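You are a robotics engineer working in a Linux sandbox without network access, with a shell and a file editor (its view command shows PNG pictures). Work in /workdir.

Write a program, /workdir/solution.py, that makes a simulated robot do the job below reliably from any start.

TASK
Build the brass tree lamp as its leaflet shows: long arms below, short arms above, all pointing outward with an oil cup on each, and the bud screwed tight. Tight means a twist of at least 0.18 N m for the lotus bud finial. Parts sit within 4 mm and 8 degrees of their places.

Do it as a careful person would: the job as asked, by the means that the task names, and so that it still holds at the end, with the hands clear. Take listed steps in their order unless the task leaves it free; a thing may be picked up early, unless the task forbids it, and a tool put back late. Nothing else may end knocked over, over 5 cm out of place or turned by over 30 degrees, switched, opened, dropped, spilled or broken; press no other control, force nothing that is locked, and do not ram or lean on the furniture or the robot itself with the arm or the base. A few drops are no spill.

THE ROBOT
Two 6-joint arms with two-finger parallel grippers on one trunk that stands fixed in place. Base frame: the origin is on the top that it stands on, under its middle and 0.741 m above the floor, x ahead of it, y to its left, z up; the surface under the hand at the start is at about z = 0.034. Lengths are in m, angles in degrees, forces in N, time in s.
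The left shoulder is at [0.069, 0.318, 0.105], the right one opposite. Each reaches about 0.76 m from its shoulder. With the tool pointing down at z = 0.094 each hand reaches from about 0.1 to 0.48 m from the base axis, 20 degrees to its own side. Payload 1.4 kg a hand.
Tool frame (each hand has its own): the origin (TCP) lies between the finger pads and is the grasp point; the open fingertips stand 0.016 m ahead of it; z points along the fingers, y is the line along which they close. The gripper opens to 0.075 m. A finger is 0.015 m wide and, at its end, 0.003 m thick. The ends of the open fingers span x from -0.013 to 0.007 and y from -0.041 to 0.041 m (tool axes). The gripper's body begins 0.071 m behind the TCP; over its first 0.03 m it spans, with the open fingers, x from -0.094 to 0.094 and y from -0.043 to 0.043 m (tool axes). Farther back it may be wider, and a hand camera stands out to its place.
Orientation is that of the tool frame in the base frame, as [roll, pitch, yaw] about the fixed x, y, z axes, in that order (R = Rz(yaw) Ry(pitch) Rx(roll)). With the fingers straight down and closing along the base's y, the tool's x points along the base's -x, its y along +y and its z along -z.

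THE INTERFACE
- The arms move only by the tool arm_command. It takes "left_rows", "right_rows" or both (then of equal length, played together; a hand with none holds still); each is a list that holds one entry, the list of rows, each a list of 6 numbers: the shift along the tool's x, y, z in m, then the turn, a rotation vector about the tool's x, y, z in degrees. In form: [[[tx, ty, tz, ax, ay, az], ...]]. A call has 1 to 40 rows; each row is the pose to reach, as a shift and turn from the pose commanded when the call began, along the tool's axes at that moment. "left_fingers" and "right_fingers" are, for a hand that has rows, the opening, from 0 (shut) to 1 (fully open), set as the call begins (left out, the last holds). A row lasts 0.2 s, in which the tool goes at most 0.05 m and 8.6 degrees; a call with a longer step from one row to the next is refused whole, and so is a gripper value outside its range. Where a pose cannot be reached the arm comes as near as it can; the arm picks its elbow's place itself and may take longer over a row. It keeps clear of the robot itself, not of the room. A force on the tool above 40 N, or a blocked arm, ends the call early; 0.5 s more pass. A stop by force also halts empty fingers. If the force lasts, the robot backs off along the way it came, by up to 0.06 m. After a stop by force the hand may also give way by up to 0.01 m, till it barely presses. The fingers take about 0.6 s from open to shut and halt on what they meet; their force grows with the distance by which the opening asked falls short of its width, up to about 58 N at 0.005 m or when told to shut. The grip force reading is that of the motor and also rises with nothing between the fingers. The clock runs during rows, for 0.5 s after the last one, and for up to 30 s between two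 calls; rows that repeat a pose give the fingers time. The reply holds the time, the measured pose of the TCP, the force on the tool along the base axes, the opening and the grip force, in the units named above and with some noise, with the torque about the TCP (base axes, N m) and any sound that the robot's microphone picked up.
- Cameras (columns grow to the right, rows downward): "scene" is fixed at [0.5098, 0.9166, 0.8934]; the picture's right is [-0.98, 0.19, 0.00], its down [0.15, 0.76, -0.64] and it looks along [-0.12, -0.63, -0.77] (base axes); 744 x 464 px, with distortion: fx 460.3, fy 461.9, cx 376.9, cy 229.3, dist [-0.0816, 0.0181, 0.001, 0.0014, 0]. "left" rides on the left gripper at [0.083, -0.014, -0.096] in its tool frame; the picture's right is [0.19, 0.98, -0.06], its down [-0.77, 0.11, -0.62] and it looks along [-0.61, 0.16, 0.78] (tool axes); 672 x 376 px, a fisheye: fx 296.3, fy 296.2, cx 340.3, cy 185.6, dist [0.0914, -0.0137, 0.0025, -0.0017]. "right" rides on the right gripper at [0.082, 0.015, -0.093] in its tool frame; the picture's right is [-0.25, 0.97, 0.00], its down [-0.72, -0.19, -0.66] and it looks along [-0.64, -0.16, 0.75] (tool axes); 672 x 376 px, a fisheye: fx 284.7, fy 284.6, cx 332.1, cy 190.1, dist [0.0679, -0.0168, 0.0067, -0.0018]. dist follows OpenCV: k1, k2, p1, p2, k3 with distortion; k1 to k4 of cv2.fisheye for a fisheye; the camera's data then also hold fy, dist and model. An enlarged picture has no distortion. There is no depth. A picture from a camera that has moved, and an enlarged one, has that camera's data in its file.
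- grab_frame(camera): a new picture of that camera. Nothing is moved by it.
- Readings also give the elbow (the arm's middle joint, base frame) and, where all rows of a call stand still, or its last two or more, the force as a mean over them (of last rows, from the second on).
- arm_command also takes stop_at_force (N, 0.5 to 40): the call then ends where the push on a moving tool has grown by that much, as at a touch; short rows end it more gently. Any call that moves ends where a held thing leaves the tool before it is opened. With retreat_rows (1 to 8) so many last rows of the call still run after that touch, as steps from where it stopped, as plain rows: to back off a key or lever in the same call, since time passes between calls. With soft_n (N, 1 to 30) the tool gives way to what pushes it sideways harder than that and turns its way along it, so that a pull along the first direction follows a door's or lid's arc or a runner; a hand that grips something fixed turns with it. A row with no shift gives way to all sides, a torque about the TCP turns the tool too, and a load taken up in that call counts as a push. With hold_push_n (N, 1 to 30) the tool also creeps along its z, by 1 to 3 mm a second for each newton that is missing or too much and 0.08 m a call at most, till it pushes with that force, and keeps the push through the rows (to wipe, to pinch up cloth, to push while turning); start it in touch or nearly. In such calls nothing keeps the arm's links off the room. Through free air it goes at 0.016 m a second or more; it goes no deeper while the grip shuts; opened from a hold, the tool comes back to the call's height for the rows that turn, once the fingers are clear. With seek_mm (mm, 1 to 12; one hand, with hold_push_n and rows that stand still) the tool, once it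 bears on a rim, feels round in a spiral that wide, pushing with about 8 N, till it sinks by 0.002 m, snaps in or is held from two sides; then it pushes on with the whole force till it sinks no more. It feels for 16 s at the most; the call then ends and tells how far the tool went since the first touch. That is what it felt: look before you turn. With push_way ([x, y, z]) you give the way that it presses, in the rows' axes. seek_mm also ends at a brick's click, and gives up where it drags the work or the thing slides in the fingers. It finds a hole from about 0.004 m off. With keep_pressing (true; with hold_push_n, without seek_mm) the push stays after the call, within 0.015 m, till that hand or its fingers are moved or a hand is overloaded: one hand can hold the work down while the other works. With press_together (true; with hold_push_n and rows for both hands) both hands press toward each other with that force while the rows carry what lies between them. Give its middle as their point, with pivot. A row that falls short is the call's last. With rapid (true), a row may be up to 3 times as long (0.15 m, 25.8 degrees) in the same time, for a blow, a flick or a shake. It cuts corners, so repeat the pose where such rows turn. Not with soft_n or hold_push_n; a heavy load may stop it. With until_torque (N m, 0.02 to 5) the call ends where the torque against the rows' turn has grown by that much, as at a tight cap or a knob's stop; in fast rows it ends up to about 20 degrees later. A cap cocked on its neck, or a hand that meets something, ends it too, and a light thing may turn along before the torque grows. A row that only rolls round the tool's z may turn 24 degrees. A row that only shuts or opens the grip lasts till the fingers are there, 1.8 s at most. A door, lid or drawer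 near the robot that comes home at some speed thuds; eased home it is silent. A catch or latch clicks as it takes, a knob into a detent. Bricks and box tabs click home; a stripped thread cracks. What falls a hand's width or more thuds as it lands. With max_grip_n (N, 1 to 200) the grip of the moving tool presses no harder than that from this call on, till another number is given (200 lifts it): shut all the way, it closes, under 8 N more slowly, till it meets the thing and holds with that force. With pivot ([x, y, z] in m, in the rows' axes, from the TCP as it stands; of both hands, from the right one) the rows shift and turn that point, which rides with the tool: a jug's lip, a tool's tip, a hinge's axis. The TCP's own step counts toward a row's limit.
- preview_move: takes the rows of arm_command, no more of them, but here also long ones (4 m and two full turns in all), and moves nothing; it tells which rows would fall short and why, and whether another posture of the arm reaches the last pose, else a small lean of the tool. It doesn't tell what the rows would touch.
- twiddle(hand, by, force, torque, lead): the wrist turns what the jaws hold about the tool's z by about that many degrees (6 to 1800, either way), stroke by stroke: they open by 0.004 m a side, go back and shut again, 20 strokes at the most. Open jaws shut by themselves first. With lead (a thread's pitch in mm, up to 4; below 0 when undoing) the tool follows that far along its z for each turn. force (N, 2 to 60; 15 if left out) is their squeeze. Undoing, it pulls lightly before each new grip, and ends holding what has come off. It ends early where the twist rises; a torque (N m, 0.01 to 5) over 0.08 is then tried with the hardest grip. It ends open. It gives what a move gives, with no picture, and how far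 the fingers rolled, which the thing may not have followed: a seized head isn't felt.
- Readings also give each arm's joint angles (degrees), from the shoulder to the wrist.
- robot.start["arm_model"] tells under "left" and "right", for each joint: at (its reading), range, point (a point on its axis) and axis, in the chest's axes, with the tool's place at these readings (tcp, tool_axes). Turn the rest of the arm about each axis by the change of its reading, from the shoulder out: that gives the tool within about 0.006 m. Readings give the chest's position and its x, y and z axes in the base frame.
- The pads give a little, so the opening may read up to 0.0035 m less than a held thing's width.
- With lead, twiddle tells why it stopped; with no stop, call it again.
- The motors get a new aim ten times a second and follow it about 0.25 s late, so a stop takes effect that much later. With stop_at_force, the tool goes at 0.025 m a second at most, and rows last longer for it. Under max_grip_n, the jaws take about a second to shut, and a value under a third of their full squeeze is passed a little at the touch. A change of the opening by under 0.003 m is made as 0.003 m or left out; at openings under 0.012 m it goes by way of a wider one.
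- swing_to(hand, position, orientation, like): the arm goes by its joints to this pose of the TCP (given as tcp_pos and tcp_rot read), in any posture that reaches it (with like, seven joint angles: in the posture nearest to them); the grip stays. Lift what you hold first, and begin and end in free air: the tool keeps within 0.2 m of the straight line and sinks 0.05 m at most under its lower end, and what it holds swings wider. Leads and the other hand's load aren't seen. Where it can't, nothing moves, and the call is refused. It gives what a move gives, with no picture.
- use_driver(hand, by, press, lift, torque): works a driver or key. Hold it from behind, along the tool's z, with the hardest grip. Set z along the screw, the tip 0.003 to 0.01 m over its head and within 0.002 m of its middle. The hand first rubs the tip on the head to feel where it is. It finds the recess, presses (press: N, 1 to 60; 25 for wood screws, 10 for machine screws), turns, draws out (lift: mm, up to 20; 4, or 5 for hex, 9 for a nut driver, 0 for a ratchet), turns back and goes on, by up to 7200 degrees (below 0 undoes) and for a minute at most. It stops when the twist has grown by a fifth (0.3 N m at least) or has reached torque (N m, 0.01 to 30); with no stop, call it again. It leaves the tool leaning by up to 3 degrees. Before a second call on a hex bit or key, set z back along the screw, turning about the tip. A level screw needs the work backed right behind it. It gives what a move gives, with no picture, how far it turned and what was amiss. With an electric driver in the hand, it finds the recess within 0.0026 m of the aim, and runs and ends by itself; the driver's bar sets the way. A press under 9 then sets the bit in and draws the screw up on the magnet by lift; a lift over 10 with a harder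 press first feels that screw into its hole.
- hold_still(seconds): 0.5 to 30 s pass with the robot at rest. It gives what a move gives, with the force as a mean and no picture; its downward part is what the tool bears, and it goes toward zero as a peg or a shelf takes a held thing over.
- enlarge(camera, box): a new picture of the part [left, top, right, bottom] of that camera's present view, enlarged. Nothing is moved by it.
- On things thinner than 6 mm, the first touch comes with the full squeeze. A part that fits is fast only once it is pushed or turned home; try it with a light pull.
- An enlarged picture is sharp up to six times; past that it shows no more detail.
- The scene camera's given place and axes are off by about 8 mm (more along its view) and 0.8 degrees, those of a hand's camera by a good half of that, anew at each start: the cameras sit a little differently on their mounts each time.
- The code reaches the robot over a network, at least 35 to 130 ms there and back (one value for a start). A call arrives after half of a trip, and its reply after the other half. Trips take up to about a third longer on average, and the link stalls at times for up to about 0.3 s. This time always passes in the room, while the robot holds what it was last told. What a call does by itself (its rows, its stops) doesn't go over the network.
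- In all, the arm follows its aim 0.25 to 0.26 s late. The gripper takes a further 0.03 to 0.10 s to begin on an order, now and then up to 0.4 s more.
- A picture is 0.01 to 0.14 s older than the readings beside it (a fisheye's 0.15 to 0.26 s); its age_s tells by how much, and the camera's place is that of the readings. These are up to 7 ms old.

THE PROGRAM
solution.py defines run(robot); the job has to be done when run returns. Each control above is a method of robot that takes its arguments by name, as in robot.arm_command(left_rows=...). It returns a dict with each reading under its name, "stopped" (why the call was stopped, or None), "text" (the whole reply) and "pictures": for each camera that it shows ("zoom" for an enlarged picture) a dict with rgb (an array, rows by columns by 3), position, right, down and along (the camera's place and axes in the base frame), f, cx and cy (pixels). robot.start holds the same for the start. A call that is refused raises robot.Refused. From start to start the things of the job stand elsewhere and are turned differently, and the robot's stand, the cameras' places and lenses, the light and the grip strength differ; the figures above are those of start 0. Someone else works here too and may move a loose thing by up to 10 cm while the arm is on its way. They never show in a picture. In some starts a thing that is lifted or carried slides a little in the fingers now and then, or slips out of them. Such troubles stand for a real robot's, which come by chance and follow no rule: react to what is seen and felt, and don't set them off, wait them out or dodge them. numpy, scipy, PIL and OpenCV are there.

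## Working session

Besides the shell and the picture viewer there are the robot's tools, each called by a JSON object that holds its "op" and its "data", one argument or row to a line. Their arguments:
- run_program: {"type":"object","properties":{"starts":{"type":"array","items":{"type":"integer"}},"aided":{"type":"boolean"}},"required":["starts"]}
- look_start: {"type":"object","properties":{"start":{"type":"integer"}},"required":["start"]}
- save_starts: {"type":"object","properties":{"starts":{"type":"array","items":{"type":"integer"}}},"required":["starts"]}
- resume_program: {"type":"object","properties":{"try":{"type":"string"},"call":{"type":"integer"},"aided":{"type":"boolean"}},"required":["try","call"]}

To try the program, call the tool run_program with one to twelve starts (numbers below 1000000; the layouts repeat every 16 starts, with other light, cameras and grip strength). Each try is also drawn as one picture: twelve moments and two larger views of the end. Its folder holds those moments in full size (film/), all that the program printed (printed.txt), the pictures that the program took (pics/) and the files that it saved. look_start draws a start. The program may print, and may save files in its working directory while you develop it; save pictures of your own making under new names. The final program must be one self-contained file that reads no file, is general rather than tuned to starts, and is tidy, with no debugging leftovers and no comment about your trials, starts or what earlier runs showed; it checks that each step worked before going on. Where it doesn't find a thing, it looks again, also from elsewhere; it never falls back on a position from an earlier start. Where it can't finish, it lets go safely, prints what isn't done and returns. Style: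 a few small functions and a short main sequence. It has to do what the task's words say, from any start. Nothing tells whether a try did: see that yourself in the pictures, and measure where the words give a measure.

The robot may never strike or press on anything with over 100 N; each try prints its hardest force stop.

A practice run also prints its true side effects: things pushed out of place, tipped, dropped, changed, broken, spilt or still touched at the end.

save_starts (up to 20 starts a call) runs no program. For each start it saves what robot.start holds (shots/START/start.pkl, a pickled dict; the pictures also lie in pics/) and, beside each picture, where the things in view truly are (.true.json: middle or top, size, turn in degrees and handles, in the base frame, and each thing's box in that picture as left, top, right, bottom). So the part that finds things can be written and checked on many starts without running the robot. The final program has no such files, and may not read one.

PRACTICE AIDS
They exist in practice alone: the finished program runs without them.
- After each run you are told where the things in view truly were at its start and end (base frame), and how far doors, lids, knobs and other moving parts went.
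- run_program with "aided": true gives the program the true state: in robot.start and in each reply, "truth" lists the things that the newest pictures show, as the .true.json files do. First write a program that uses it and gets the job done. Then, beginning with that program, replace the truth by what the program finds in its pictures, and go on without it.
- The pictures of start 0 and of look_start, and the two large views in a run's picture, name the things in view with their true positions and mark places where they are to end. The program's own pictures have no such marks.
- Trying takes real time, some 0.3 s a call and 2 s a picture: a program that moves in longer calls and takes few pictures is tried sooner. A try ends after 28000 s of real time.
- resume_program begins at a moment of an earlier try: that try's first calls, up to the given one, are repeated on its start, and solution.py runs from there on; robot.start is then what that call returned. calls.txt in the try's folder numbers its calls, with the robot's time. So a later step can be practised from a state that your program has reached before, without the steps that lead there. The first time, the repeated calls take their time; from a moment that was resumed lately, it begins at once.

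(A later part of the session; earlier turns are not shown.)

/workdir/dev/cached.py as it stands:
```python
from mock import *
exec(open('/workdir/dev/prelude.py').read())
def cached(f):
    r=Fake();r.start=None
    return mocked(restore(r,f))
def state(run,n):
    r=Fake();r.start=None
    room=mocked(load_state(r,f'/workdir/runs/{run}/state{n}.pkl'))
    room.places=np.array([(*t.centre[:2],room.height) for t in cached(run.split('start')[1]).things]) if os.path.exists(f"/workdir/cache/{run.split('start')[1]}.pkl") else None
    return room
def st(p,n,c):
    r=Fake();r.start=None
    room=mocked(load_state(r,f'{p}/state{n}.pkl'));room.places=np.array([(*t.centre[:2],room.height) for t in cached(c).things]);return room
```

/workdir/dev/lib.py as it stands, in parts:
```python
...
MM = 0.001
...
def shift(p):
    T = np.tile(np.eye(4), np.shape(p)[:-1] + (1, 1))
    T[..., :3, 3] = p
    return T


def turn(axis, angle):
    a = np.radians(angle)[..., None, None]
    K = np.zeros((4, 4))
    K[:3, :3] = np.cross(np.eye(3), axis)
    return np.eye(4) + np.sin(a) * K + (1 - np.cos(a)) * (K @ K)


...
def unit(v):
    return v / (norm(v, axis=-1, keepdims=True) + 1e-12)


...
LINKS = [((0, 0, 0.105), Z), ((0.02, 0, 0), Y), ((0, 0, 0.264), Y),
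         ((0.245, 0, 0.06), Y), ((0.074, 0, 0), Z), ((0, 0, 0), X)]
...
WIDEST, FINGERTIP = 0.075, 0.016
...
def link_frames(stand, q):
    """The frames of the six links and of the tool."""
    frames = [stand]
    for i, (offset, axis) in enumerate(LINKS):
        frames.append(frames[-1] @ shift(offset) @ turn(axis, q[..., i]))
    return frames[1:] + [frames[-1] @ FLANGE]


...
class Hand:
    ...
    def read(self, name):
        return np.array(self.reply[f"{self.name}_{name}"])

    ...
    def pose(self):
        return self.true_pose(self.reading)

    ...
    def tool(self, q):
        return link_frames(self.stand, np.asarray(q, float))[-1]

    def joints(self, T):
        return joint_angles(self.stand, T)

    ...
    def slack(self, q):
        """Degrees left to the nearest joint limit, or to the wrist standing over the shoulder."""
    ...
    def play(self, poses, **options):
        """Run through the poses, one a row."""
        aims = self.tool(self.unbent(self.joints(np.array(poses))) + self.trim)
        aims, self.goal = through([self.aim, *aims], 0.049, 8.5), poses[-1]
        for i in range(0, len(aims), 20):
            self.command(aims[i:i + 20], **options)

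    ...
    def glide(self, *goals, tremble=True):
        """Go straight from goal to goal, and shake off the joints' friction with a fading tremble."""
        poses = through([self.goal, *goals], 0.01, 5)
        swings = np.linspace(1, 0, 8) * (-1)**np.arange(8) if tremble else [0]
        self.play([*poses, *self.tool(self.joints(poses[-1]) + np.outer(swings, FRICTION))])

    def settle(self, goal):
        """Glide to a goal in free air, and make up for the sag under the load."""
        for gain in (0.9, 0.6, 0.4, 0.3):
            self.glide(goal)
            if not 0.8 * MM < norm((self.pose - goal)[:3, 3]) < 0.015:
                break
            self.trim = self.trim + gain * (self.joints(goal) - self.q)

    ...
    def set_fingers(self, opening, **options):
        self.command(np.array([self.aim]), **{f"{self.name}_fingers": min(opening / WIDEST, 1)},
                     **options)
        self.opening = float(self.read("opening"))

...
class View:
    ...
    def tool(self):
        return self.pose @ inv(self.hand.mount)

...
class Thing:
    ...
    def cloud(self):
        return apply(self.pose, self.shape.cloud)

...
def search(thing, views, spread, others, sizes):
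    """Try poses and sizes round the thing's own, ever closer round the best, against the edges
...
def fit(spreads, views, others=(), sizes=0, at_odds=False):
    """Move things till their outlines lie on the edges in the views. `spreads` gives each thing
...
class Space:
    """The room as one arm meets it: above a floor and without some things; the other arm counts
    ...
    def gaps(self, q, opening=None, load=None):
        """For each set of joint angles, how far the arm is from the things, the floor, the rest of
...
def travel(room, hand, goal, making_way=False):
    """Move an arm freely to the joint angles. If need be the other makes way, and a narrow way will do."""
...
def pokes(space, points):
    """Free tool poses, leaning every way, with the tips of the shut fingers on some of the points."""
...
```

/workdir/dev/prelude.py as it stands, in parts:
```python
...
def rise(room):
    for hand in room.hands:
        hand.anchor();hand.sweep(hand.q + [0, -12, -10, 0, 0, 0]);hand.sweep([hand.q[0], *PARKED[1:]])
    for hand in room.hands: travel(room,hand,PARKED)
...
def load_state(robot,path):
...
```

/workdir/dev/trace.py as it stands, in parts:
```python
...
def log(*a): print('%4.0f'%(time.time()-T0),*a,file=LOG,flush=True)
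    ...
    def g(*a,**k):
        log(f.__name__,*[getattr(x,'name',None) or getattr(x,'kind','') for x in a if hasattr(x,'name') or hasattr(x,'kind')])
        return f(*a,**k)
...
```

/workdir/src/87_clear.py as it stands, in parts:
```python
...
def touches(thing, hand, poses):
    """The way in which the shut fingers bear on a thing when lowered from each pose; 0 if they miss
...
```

```bash
cd /workdir/dev && cat > t_dr8.py <<'E'
from cached import *
import re
def case(run,n,kind='long arm'):
    b=re.search(r'WORK %d (.*?)(?=WORK |\Z)'%n,open(f'/workdir/runs/{run}/log.txt').read(),re.S)[1]
    room=st('/workdir/runs/'+run,n+1,24);g=re.search(r' drag '+kind+r' .*?fit(\d+)',b,re.S)
    t=[t for t in room.things if t.lost and t.kind==kind][0];t.pose=pickle.load(open(f'/workdir/runs/{run}/fit{g[1]}.pkl','rb'))[1][0][0];t.lost=False
    return room,t
if __name__=='__main__':
  for run,n in [('043_start56',4),('039_start40',3)]:
    room,t=case(run,n);h=room.hands[0]
    sp=Space(room,h,-2*MM,alone=True);nb=Space(room,h,-2*MM,room.blocks,alone=True)
    pts=t.cloud[t.shape.cloud[:,2]<.022]+6*MM*Z
    S=np.vstack([pokes(nb,pts) for _ in range(3)]);print(run,len(S),t.centre)
    N=np.array([touches(t,h,shift(3.5*MM*o)@S) for o in (X,Y,-X,-Y)]);p=unit(np.array([[-.6,0,-1]]));sure=np.interp(N@p.T,[.5,.9],[.3,1]).prod(0).min(1)
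    a=Space(room,h,-.05,[t],alone=True);b=Space(room,h,-.05,[t],alone=True,dragging=True)
    for i in np.argsort(-sure)[:14]:
        s=S[i];tip=s@shift(FINGERTIP*Z);d=tip[2,3]-room.height
        print('sure %.2f'%sure[i],((inv(t.pose)@tip)[:3,3]*1e3).round(0),'h %.0f'%(d*1e3),'pitch %.0f'%np.degrees(np.arcsin(-s[2,2])),h.joints(s).round(0),'slack %.0f'%h.slack(h.joints(s[None]))[0],'gaps',np.array([sp_.gaps(h.joints((shift(-dz*Z)@s)[None]),0)[0,0]*1e3 for sp_,dz in ((a,.005),(b,.005),(a,d),(b,d))]).round(0))
E
OMP_NUM_THREADS=1 timeout 500 python3 t_dr8.py
```

```text
043_start56 283 [ 0.82  0.34 -0.  ]
sure 1.00 [26.  8. 16.] h 16 pitch 21 [  5.  80. -55.  -3.  11. -81.] slack 7 gaps [-17. -24. -19. -24.]
sure 0.99 [76. 10.  7.] h 19 pitch 28 [  2.  76. -59.  12.   9. -53.] slack 3 gaps [  5.  -6.  -7. -17.]
sure 0.90 [22.  8. 16.] h 16 pitch 20 [  4.  81. -57.  -3.  17. -87.] slack 6 gaps [-19. -23. -18. -25.]
sure 0.89 [56.  9.  6.] h 18 pitch 31 [  1.  77. -58.  12.  -9. 100.] slack 4 gaps [ -4. -16. -15. -21.]
sure 0.88 [62. 10.  6.] h 18 pitch 26 [  1.  73. -47.   0.  -9.  85.] slack 15 gaps [ -9. -19. -15. -19.]
sure 0.86 [61.  8.  4.] h 17 pitch 29 [ -0.  76. -53.   7.  -6.  95.] slack 9 gaps [ -5. -16. -12. -17.]
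sure 0.85 [74. 10.  7.] h 19 pitch 31 [ -2.  71. -44.   4.  -1. 110.] slack 5 gaps [ -3. -19. -14. -23.]
sure 0.84 [59.  8.  4.] h 16 pitch 27 [  1.  77. -57.   8.  19. -89.] slack 6 gaps [ -2. -16. -13. -24.]
sure 0.83 [36.  8. 13.] h 16 pitch 25 [  3.  78. -54.   2.  15. -94.] slack 8 gaps [-15. -23. -19. -23.]
sure 0.81 [42.  8. 10.] h 16 pitch 26 [  4.  78. -54.   3.  10. -95.] slack 8 gaps [-16. -23. -19. -23.]
sure 0.74 [18.  9. 17.] h 17 pitch 20 [  5.  81. -57.  -3. -16.  91.] slack 5 gaps [-20. -24. -20. -28.]
sure 0.69 [51.  9.  7.] h 18 pitch 23 [  4.  77. -54.   1.   8. -68.] slack 8 gaps [ -7. -16. -16. -20.]
sure 0.69 [18. 10. 18.] h 17 pitch 20 [  5.  80. -53.  -6. -15. 101.] slack 9 gaps [-19. -23. -19. -36.]
sure 0.65 [63. 10.  6.] h 18 pitch 25 [  4.  73. -47.   1. -21.  91.] slack 15 gaps [-12. -23. -16. -20.]
039_start40 41 [ 0.82  0.34 -0.  ]
sure 0.90 [60. 10.  8.] h 19 pitch 25 [  7.  78. -56.   3.  -8. -78.] slack 6 gaps [-11. -23. -18. -23.]
sure 0.68 [59.  9.  6.] h 18 pitch 24 [  8.  81. -59.   3. -12. -83.] slack 3 gaps [-15. -23. -18. -23.]
sure 0.59 [47.  9.  9.] h 18 pitch 27 [  6.  79. -56.   5.  -1. -96.] slack 6 gaps [-15. -22. -14. -20.]
sure 0.57 [48.  8.  7.] h 16 pitch 26 [  7.  81. -59.   4.  -6. -93.] slack 3 gaps [-19. -21. -17. -22.]
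sure 0.53 [56.  9.  6.] h 18 pitch 25 [  7.  79. -58.   3.  -7. -81.] slack 4 gaps [-11. -23. -18. -22.]
sure 0.28 [60.  9. 10.] h 18 pitch 23 [  9.  81. -59.   2. -16. -85.] slack 3 gaps [-18. -19. -13. -25.]
sure 0.27 [55.  9.  6.] h 18 pitch 22 [  6.  76. -49.  -5.  -3. -81.] slack 13 gaps [-15. -22. -16. -24.]
sure 0.23 [29. 10. 20.] h 18 pitch 22 [ 10.  82. -59.  -1.  -9. -92.] slack 3 gaps [-19. -23. -19. -31.]
sure 0.19 [41.  9. 12.] h 18 pitch 22 [  8.  80. -55.  -2.  -8. -95.] slack 7 gaps [-18. -23. -19. -31.]
sure 0.15 [44. 10. 14.] h 18 pitch 26 [  4.  76. -53.   3.  11. -85.] slack 9 gaps [ -6. -19. -19. -23.]
sure 0.14 [29. 10. 19.] h 18 pitch 20 [  3.  79. -57.  -1.  17. -66.] slack 5 gaps [ -9. -18. -17. -25.]
sure 0.14 [47. 10. 12.] h 19 pitch 22 [  8.  79. -57.   0.  -7. -69.] slack 5 gaps [-15. -21. -17. -19.]
sure 0.12 [41. 10. 15.] h 19 pitch 22 [  3.  77. -55.   1.  13. -61.] slack 7 gaps [ -7. -17. -13. -23.]
sure 0.12 [42.  9. 11.] h 18 pitch 23 [  9.  82. -59.   1. -10. -96.] slack 4 gaps [-18. -23. -19. -31.]
```

```bash
cd /workdir && cat build.py; cat dev/main_c.py; cat > dev/main_k.py <<'E'
def run(robot):
    room=load_state(robot,'/workdir/runs/043_start56/state2.pkl')
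    rise(room);h=room.hands[1];D=[]
    def rec():
        q=h.joints(h.reading);fr=link_frames(h.stand,q);F,T=h.read('ft_force'),h.read('torque')
        tau=[(np.cross((fr[-1]-f)[:3,3],F)+T)@(f[:3,:3]@ax) for f,(_,ax) in zip(fr,LINKS)]
        D.append((h.joints(h.aim)-q,np.array(tau)));print(D[-1][0],D[-1][1],F,((h.pose@shift(FINGERTIP*Z))[:3,3]-[0,0,room.height])*1e3)
    h.set_fingers(0)
    T=shift([.22,-.33,room.height+.004])@turn(Y,160)@shift(-FINGERTIP*Z)
    print(Space(room,h).gaps(h.joints(T[None]),0))
    travel(room,h,h.joints(shift(.06*Z)@T));h.settle(T);rec()
    q=h.joints(T)
    for d in [(0,1,1,0,0,0),(0,1.5,2,0,0,0),(0,1.5,2,2,0,0),(0,1.5,2,-2,0,0),(1,1.5,2,0,0,0),(-1,1.5,2,0,0,0),(0,1.5,2,0,3,0),(0,1.5,2,0,-3,0),(0,1.5,2,0,0,5),(0,1.5,2,0,0,-5),(0,2,3,0,0,0),(0,0,0,0,0,0)]:
        h.play([h.tool(q+d)]*3);rec()
    a,b=map(np.array,zip(*D))
    print([np.polyfit(b[:,i],a[:,i],1).round(2) for i in range(6)])
    h.glide(shift(.06*Z)@T)
E
cd dev && python3 - <<'E'
from cached import *
room=st('/workdir/runs/043_start56',2,24);h=room.hands[1]
for p in [(.22,-.33),(.22,-.27),(.25,-.25),(.27,-.22)]:
  T=shift([*p,room.height+.004])@turn(Y,172)@shift(-FINGERTIP*Z)
  print(p,Space(room,h,alone=True).gaps(h.joints(T[None]),0)*1e3,h.joints(T))
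h=room.hands[0]
for p in [(.3,.6),(.25,.65),(.2,.7)]:
  T=shift([*p,room.height+.004])@turn(Z,60)@turn(Y,160)@shift(-FINGERTIP*Z)
  print(p,Space(room,h,alone=True).gaps(h.joints(T[None]),0)*1e3,h.joints(T))
E
```

```text
import glob,sys
body='\n\n'.join(open(f).read().rstrip('\n')+'\n' for f in sorted(glob.glob('/workdir/src/*.py')))
open('/workdir/dev/lib.py','w').write(body)
if sys.argv[1:]!=['lib']:
    open('/workdir/solution.py','w').write(body+''.join('\n\n'+open(f).read() for f in sys.argv[1:]))
_run=run
def run(robot):
    global Room,first_look
    room=restore(robot);things=room.things;Room=lambda r:room
    room.places=np.array([(*t.centre[:2],room.height) for t in things])
    rise(room)
    _run(robot)
(0.22, -0.33) [[  16.79    2.94  173.93 1068.83  -29.65   15.64   41.14]] [ -9.56 -17.68  55.28  44.51   1.32  -9.46]
(0.22, -0.27) [[  30.      2.94  178.11 1051.98   -8.62   29.91   41.14]] [  9.56 -17.68  55.28  44.51  -1.32   9.46]
(0.25, -0.25) [[  30.      2.94  175.28 1053.65   26.98   52.33   47.82]] [13.5  -9.25 49.11 42.36 -1.86 13.38]
(0.27, -0.22) [[  30.      2.94  163.25 1051.87   61.95   76.28   53.36]] [19.32 -2.8  43.44 41.8  -2.64 19.14]
(0.3, 0.6) [[  30.      2.09  239.32 1173.71  164.96  162.18   67.48]] [50.84 19.53 18.38 32.33  3.12 -8.61]
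(0.25, 0.65) [[  30.      2.09  244.43 1174.22  156.19  164.36   66.84]] [61.59 22.23 14.6  33.17 -0.54  1.49]
(0.2, 0.7) [[  30.      2.09  250.6  1173.72  172.18  178.82   64.13]] [71.26 27.54  6.74 36.08 -3.83 10.6 ]
```

```bash
cd /workdir && sed -i 's/h=room.hands\[1\];D/h=room.hands[0];D/; s/shift(\[.22,-.33,room.height+.004\])@turn(Y,160)/shift([.25,.65,room.height+.004])@turn(Z,60)@turn(Y,160)/' dev/main_k.py && python3 build.py dev/prelude.py dev/main_k.py
```

```text
(no output)
```

{"op": "run_program", "data": {
  "starts": [56],
  "aided": true
}}

```text
start 56: the program ran to its end; ended at 41 s after 25 calls; force stops 0; side effects: none; picture: runs/044_start56/film.png
truly, at the start (base frame, m): lamp foot middle [0.378, 0.232, 0.084], turned -116.0 degrees; large cross middle [0.48, 0.348, 0.002], turned 120.0 degrees; long lamp arm middle [0.817, 0.341, -0.001], turned -128.0 degrees; oil cup middle [0.187, 0.162, 0.007], turned 45.0 degrees; long lamp arm middle [0.643, 0.351, 0.026], turned -36.0 degrees; oil cup middle [0.42, 0.635, 0.007], turned 148.0 degrees; long lamp arm middle [0.45, 0.436, -0.001], turned -8.0 degrees; oil cup middle [0.595, 0.558, 0.007], turned 4.0 degrees; long lamp arm middle [0.605, 0.202, -0.001], turned 158.0 degrees; oil cup middle [0.661, 0.53, 0.007], turned 120.0 degrees; small cross middle [0.52, 0.156, 0.002], turned 75.0 degrees; oil cup middle [0.461, 0.104, 0.007], turned 81.0 degrees; short lamp arm middle [0.354, -0.148, -0.001], turned -89.0 degrees; oil cup middle [0.226, 0.243, 0.007], turned -168.0 degrees; short lamp arm middle [0.176, -0.042, -0.001], turned 125.0 degrees; oil cup middle [0.103, 0.018, 0.007], turned 19.0 degrees
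truly, at the end (base frame, m): lamp foot middle [0.378, 0.232, 0.084], turned -116.0 degrees; large cross middle [0.48, 0.348, 0.002], turned 120.0 degrees; long lamp arm middle [0.817, 0.341, -0.001], turned -128.0 degrees; oil cup middle [0.187, 0.162, 0.007], turned 45.0 degrees; long lamp arm middle [0.643, 0.351, 0.026], turned -36.0 degrees; oil cup middle [0.42, 0.635, 0.007], turned 148.0 degrees; long lamp arm middle [0.45, 0.436, -0.001], turned -8.0 degrees; oil cup middle [0.595, 0.558, 0.007], turned 4.0 degrees; long lamp arm middle [0.605, 0.202, -0.001], turned 158.0 degrees; oil cup middle [0.661, 0.53, 0.007], turned 120.0 degrees; small cross middle [0.52, 0.156, 0.002], turned 75.0 degrees; short lamp arm middle [0.168, -0.163, -0.001], turned 144.0 degrees; oil cup middle [0.461, 0.104, 0.007], turned 81.0 degrees; short lamp arm middle [0.354, -0.148, -0.001], turned -89.0 degrees; oil cup middle [0.226, 0.243, 0.007], turned -168.0 degrees; short lamp arm middle [0.176, -0.042, -0.001], turned 125.0 degrees
[[0.03 0.   0.24 0.58 0.16 0.16 0.07]]
[ 0.04 -0.11  0.05  0.01 -0.16  0.03] [-0.09 -0.07  0.01  0.03  0.    0.03] [ 0.  -0.3  0.2] [249.85 649.76   3.72]
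[-0.13  0.28  0.15  0.24 -0.36 -0.09] [ 0.15 -0.06 -0.02  0.02  0.06 -0.02] [-0.3  0.1  0.2] [245.46 645.58  -4.34]
[-0.12  0.33  0.28  0.81 -0.9  -0.32] [ 0.34 -0.81 -0.73 -0.18  0.14  0.05] [-0.5  1.   2.1] [242.09 642.89 -10.93]
[-0.16  0.07  0.54  2.03 -0.89 -0.41] [ 0.73 -0.57 -0.86 -0.42  0.32  0.11] [-0.9  2.5  1.1] [240.8  640.76 -11.97]
[-0.14  0.02  0.27 -0.6  -0.79 -0.4 ] [ 0.98 -0.35 -0.    0.17  0.36  0.09] [-2.7  0.5  1.2] [242.96 644.71 -12.56]
[-0.08  0.06 -0.05  0.25 -0.13 -0.39] [ 0.1  -0.06  0.36  0.33  0.07  0.05] [-1.  -1.1  0.6] [235.9  640.25 -14.52]
[-0.38  0.03  0.01  0.2  -2.79 -0.69] [ 1.36 -0.1  -0.31 -0.18  0.59  0.2 ] [-2.8  2.7  0.1] [238.5  639.35 -14.27]
[-0.07 -0.03  0.19 -0.14 -0.08 -0.29] [-0.09  0.11  0.07  0.01 -0.01  0.01] [ 0.2 -0.1 -0.3] [233.44 641.07 -14.  ]
[-0.1  -0.04  0.16 -0.09 -4.14 -0.9 ] [ 1.36 -0.83 -0.82 -0.24  0.59  0.15] [-2.7  2.6  2.1] [238.58 638.9  -14.28]
[ 0.09 -0.15  0.26 -0.12 -0.8   0.19] [0.7  0.03 0.37 0.3  0.34 0.06] [-2.2 -0.2  0.3] [238.01 639.28 -14.6 ]
[-0.32 -0.1   0.3  -0.3  -1.97 -1.65] [ 1.27 -0.92 -0.67 -0.06  0.55  0.2 ] [-3.   1.9  2.6] [237.59 638.95 -14.26]
[-0.09  0.19  0.51  0.69 -1.96 -0.24] [ 1.01 -1.47 -1.19 -0.18  0.43  0.12] [-2.   2.   4.1] [236.12 638.27 -18.53]
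[-0.07 -0.14  0.23 -0.34 -0.28 -0.27] [ 0.01  0.44  0.59  0.25  0.04 -0.  ] [-0.5 -0.9 -1. ] [248.37 650.06   4.16]
[array([-0.13, -0.04]), array([-0.12, -0.01]), array([-0.18,  0.18]), array([-1.95,  0.18]), array([-4.65,  0.07]), array([-4.74, -0.04])]
```

```bash
cd /workdir && python3 - <<'E'
s=open('dev/main_k.py').read()
s=s.replace("shift([.25,.65,room.height+.004])@turn(Z,60)@turn(Y,160)","shift([.56,.68,room.height+.004])@turn(Z,37)@turn(Y,140)@turn(Z,90)")
s=s.replace("[(0,1,1,0,0,0),(0,1.5,2,0,0,0),(0,1.5,2,2,0,0),(0,1.5,2,-2,0,0),(1,1.5,2,0,0,0),(-1,1.5,2,0,0,0),(0,1.5,2,0,3,0),(0,1.5,2,0,-3,0),(0,1.5,2,0,0,5),(0,1.5,2,0,0,-5),(0,2,3,0,0,0),(0,0,0,0,0,0)]","[(0,0,0,1,0,0),(0,0,0,2,0,0),(0,0,0,3,0,0),(0,0,0,5,0,0),(0,0,0,7,0,0),(0,0,0,9,0,0),(0,0,0,5,0,0),(0,0,0,0,0,0),(0,.5,0,0,0,0),(0,1,0,0,0,0),(0,1.5,0,0,0,0),(0,2,0,0,0,0),(0,0,0,0,0,0),(0,0,2,0,0,0),(0,0,3,0,0,0),(0,0,0,0,0,0)]")
open('dev/main_k.py','w').write(s)
E
cd dev && python3 - <<'E'
from cached import *
room=st('/workdir/runs/043_start56',2,24);h=room.hands[0]
T=shift([.56,.68,room.height+.004])@turn(Z,37)@turn(Y,140)@turn(Z,90)@shift(-FINGERTIP*Z)
print(Space(room,h,alone=True).gaps(h.joints(T[None]),0)*1e3,h.joints(T))
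E
cd .. && python3 build.py dev/prelude.py dev/main_k.py
```

```text
[[  23.79    2.    249.22 1157.41  406.2   216.71   44.19]] [ 32.36  51.17 -19.03  17.96   2.98  86.45]
```

{"op": "run_program", "data": {
  "starts": [56],
  "aided": true
}}

```text
start 56: the program ran to its end; ended at 47 s after 29 calls; force stops 0; side effects: none; picture: runs/045_start56/film.png
truly, at the start (base frame, m): lamp foot middle [0.378, 0.232, 0.084], turned -116.0 degrees; large cross middle [0.48, 0.348, 0.002], turned 120.0 degrees; long lamp arm middle [0.817, 0.341, -0.001], turned -128.0 degrees; oil cup middle [0.187, 0.162, 0.007], turned 45.0 degrees; long lamp arm middle [0.643, 0.351, 0.026], turned -36.0 degrees; oil cup middle [0.42, 0.635, 0.007], turned 148.0 degrees; long lamp arm middle [0.45, 0.436, -0.001], turned -8.0 degrees; oil cup middle [0.595, 0.558, 0.007], turned 4.0 degrees; long lamp arm middle [0.605, 0.202, -0.001], turned 158.0 degrees; oil cup middle [0.661, 0.53, 0.007], turned 120.0 degrees; small cross middle [0.52, 0.156, 0.002], turned 75.0 degrees; oil cup middle [0.461, 0.104, 0.007], turned 81.0 degrees; short lamp arm middle [0.354, -0.148, -0.001], turned -89.0 degrees; oil cup middle [0.226, 0.243, 0.007], turned -168.0 degrees; short lamp arm middle [0.176, -0.042, -0.001], turned 125.0 degrees; oil cup middle [0.103, 0.018, 0.007], turned 19.0 degrees
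truly, at the end (base frame, m): lamp foot middle [0.378, 0.232, 0.084], turned -116.0 degrees; large cross middle [0.48, 0.348, 0.002], turned 120.0 degrees; long lamp arm middle [0.817, 0.341, -0.001], turned -128.0 degrees; oil cup middle [0.187, 0.162, 0.007], turned 45.0 degrees; long lamp arm middle [0.643, 0.351, 0.026], turned -36.0 degrees; oil cup middle [0.42, 0.635, 0.007], turned 148.0 degrees; long lamp arm middle [0.45, 0.436, -0.001], turned -8.0 degrees; oil cup middle [0.595, 0.558, 0.007], turned 4.0 degrees; long lamp arm middle [0.605, 0.202, -0.001], turned 158.0 degrees; oil cup middle [0.661, 0.53, 0.007], turned 120.0 degrees; small cross middle [0.52, 0.156, 0.002], turned 75.0 degrees; short lamp arm middle [0.168, -0.163, -0.001], turned 144.0 degrees; oil cup middle [0.461, 0.104, 0.007], turned 81.0 degrees; short lamp arm middle [0.354, -0.148, -0.001], turned -89.0 degrees; oil cup middle [0.226, 0.243, 0.007], turned -168.0 degrees; short lamp arm middle [0.176, -0.042, -0.001], turned 125.0 degrees
[[0.02 0.   0.25 0.59 0.41 0.22 0.04]]
[-0.01 -0.16  0.08 -0.13 -0.16  0.05] [ 0.06 -0.4  -0.68 -0.45 -0.02  0.08] [1.7 1.4 0.3] [559.56 680.12   3.23]
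[ 0.06 -0.15  0.09  0.62 -0.2   0.  ] [-0.03  0.04 -0.02 -0.03 -0.02  0.01] [ 0.2  0.1 -0.1] [559.45 679.1    2.98]
[-0.05 -0.18  0.52  0.43 -0.19  0.01] [-0.38 -0.36 -0.24 -0.12 -0.09 -0.03] [ 0.3 -0.6  0.5] [556.89 678.91   2.36]
[ 0.    0.01  0.28  1.2  -0.16 -0.02] [-0.4  -1.01 -0.94 -0.5  -0.06  0.08] [1.5 0.3 1.4] [555.97 677.5    1.99]
[-0.07  0.03  0.56  2.12 -0.07 -0.16] [-0.78 -2.7  -2.36 -1.2  -0.15  0.16] [3.2 0.8 3.9] [553.72 676.59   1.18]
[-0.09  0.26  0.13  4.23 -0.05 -0.42] [-0.58 -2.63 -2.4  -1.26 -0.08  0.17] [3.4 1.3 3.7] [552.81 676.1    1.08]
[-0.08  0.35  0.2   5.42 -0.06 -0.77] [-0.68 -2.88 -2.95 -1.68 -0.13  0.3 ] [5.  2.4 3.7] [550.94 674.79   0.31]
[-0.07  0.1   0.78  1.03 -0.11 -0.76] [-0.08 -1.61 -0.46  0.12  0.16 -0.03] [-2.3 -1.9  3.2] [551.72 675.5    1.  ]
[ 0.02 -0.1   0.42 -0.37 -0.37 -0.44] [ 0.36  0.29  0.5   0.34  0.13 -0.06] [-1.6 -0.5 -0.2] [560.43 680.96   6.29]
[ 0.05 -0.1   0.53 -0.27 -0.03 -0.38] [ 0.36  0.21  0.67  0.53  0.15 -0.06] [-2.5 -1.1  0.2] [561.27 679.75   1.8 ]
[-0.    0.32  0.38  0.06 -0.21 -0.33] [-0.88 -1.45 -0.12  0.36 -0.05 -0.06] [-2.6 -3.7  3.2] [560.75 680.79   0.92]
[ 0.1   0.85 -0.    0.4  -0.57 -0.36] [-0.37 -3.53 -0.76  0.44  0.28 -0.05] [-6.  -5.1  7.3] [560.19 680.44  -0.05]
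[ 0.27  1.16  0.04  0.44 -1.11 -0.31] [-1.43 -6.8  -2.59 -0.13  0.26  0.04] [-6.3 -7.4 13. ] [560.01 680.18  -1.26]
[ 0.17 -0.43  0.41 -0.13 -0.58 -0.15] [-0.33  0.41  0.25  0.09 -0.12  0.  ] [ 0.3 -0.4 -0.7] [560.91 680.04   3.27]
[ 0.12  0.41 -0.41  3.07 -0.43 -0.15] [-0.93 -2.38 -1.79 -0.8  -0.13  0.15] [ 1.8 -0.5  3.7] [560.03 679.48   1.46]
[ 0.16  0.47  0.2   3.31 -0.48 -0.27] [-0.46 -4.44 -2.72 -1.    0.14  0.15] [-0.3 -1.1  7.5] [559.31 678.68   0.16]
[ 0.01  0.52 -0.97  1.01 -0.2  -0.21] [-0.08  0.18  0.07 -0.01 -0.03  0.02] [ 0.2  0.  -0.4] [560.11 680.27   6.78]
[array([-0.06,  0.01]), array([-0.17, -0.09]), array([0.03, 0.22]), array([-2.33,  0.59]), array([-1.01, -0.28]), array([-0.31, -0.26])]
```

```bash
cd /workdir && grep -n "press(\|pokes(\|gravity_torques\|dragging" src/*.py && cat src/88_screw.py
```

```text
src/20_arm.py:44:def gravity_torques(frames):
src/20_arm.py:139:        return rigid + self.errors[6:12] + self.errors[12:18] * gravity_torques(frames)
src/20_arm.py:210:            with suppress(self.robot.Refused):
src/20_arm.py:246:    def press(self, poses, force):
src/60_room.py:57:    where it is, unless this one is alone, and in the postures `mate_at`. An arm that is dragging
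src/60_room.py:60:    def __init__(self, room, hand, floor=0, without=(), alone=False, mate_at=(), dragging=False):
src/60_room.py:62:        self.sway = dragging * np.array([0, 0, -0.08, 0.04])
src/70_survey.py:66:            with suppress(Setback):
src/80_plan.py:73:def pokes(space, points):
src/87_clear.py:68:    past = Space(room, hand, -0.05, without=[thing], alone=True, dragging=True)
src/87_clear.py:69:    starts = pokes(space, thing.cloud[thing.cloud[:, 2] < thing.cloud[:, 2].min() + 0.035] + 6 * MM * Z)
src/87_clear.py:112:            hand.press(poses, 8 if thing.kind == "foot" else 3)
src/88_screw.py:22:    poses = pokes(space, apply(room.lamp[0].pose, loft(ROUND, [(60, 23)])[0] * MM * room.size))
src/88_screw.py:28:    hand.press([hand.goal] * 12, 10)
src/90_main.py:58:            with suppress(Setback):
src/90_main.py:104:        with suppress(Setback):
src/90_main.py:170:        with suppress(Setback, robot.Refused):
# ---------------------------------------------------------------- screwing the bud down

SNUG, TIGHT = 0.1, 0.33  # N m


def turning_arc(room, hand, bud):
    """Tool poses, in the foot's frame, that turn the bud through a wide arc with a steep grip."""
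    space, arcs = Space(room, hand, without=[bud], alone=True), []
    for tilt in range(20, 55, 5):
        grips = (turn(Z, np.arange(720, 0, -2)) @ shift(215 * MM * room.size * Z)
                 @ turn(Y, 180 - tilt) @ shift(3 * MM * X))
        runs = ndimage.label(effort(space, room.lamp[0].pose @ grips[:, None], 0.05) < 1.2)[0]
        arcs += [(min(np.sum(runs == k), 45) - tilt / 5, grips[runs == k][:60]) for k in set(runs) - {0}]
    if not arcs:
        raise Setback("no hand can turn the bud")
    return max(arcs, key=first)[1]


def hold_down(room, hand, mate_at):
    """Press on the foot with the shut fingers, so that the lamp does not turn along."""
    space = Space(room, hand, alone=True, mate_at=mate_at)
    poses = pokes(space, apply(room.lamp[0].pose, loft(ROUND, [(60, 23)])[0] * MM * room.size))
    costs = effort(space, way_out(hand, poses), 0) + 2 * poses[:, 2, 2]
    if np.isinf(costs).all():
        raise Setback("no hand can hold the foot")
    hand.set_fingers(0)
    reach(room, hand, poses[costs.argmin()])
    hand.press([hand.goal] * 12, 10)
    hand.forget_aim()


def twist(hand, arc, gently):
    """One stroke. Gives the twist that the bud has borne."""
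    hand.glide(arc[0])
    hand.set_fingers(0)
    if hand.opening < 0.02:
        raise Setback("the fingers missed the bud")
    helix, twists = shift(np.outer(np.linspace(0, -1.5 * MM, len(arc)), Z)) @ arc, [0, 0]
    if gently:
        for pose in helix:
            hand.play([pose])
            twists.append(hand.read("torque")[2])
            if min(twists[-2:]) > TIGHT:
                break
    else:
        hand.play(helix[2::3], until_torque=SNUG)
        twists = [SNUG * bool(hand.reply["stopped"])]
    hand.set_fingers(hand.opening + TAKE)
    hand.anchor()
    hand.play(arc[norm(arc - hand.pose, axis=(1, 2)).argmin()::-3])
    return min(twists[-2:])


def screw_down(room):
    foot, bud = room.lamp[0], next(thing for thing in room.lamp if thing.kind == "bud")
    hand, (cross, place), borne = nearest_hand(room, bud.centre), bud.seat, 0
    grips = turning_arc(room, hand, bud)
    travel(room, hand, PARKED)
    hold_down(room, hand.mate, hand.joints(foot.pose @ grips[::8]))
    try:
        hand.set_fingers(WIDEST)
        travel(room, hand, hand.joints(foot.pose @ grips[0]))
        for count in range(60):
            if count % 6 == 0:
                sight(room, [hand], {bud: level(bud, 2 * MM, 0.1, 0.5 * MM, 0.3)})
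            borne = twist(hand, shift((bud.centre - foot.centre) * [1, 1, 0]) @ foot.pose @ grips, borne >= SNUG)
            place[2, 3] = max(place[2, 3] - len(grips) / 180 * MM, 23 * MM * room.size)
            bud.pose[2, 3] = (cross.pose @ place)[2, 3]
            if borne > TIGHT:
                return borne
        raise Setback("the bud does not come tight")
    finally:
        hand.set_fingers(WIDEST)
        let_go(hand.mate, 0)
```

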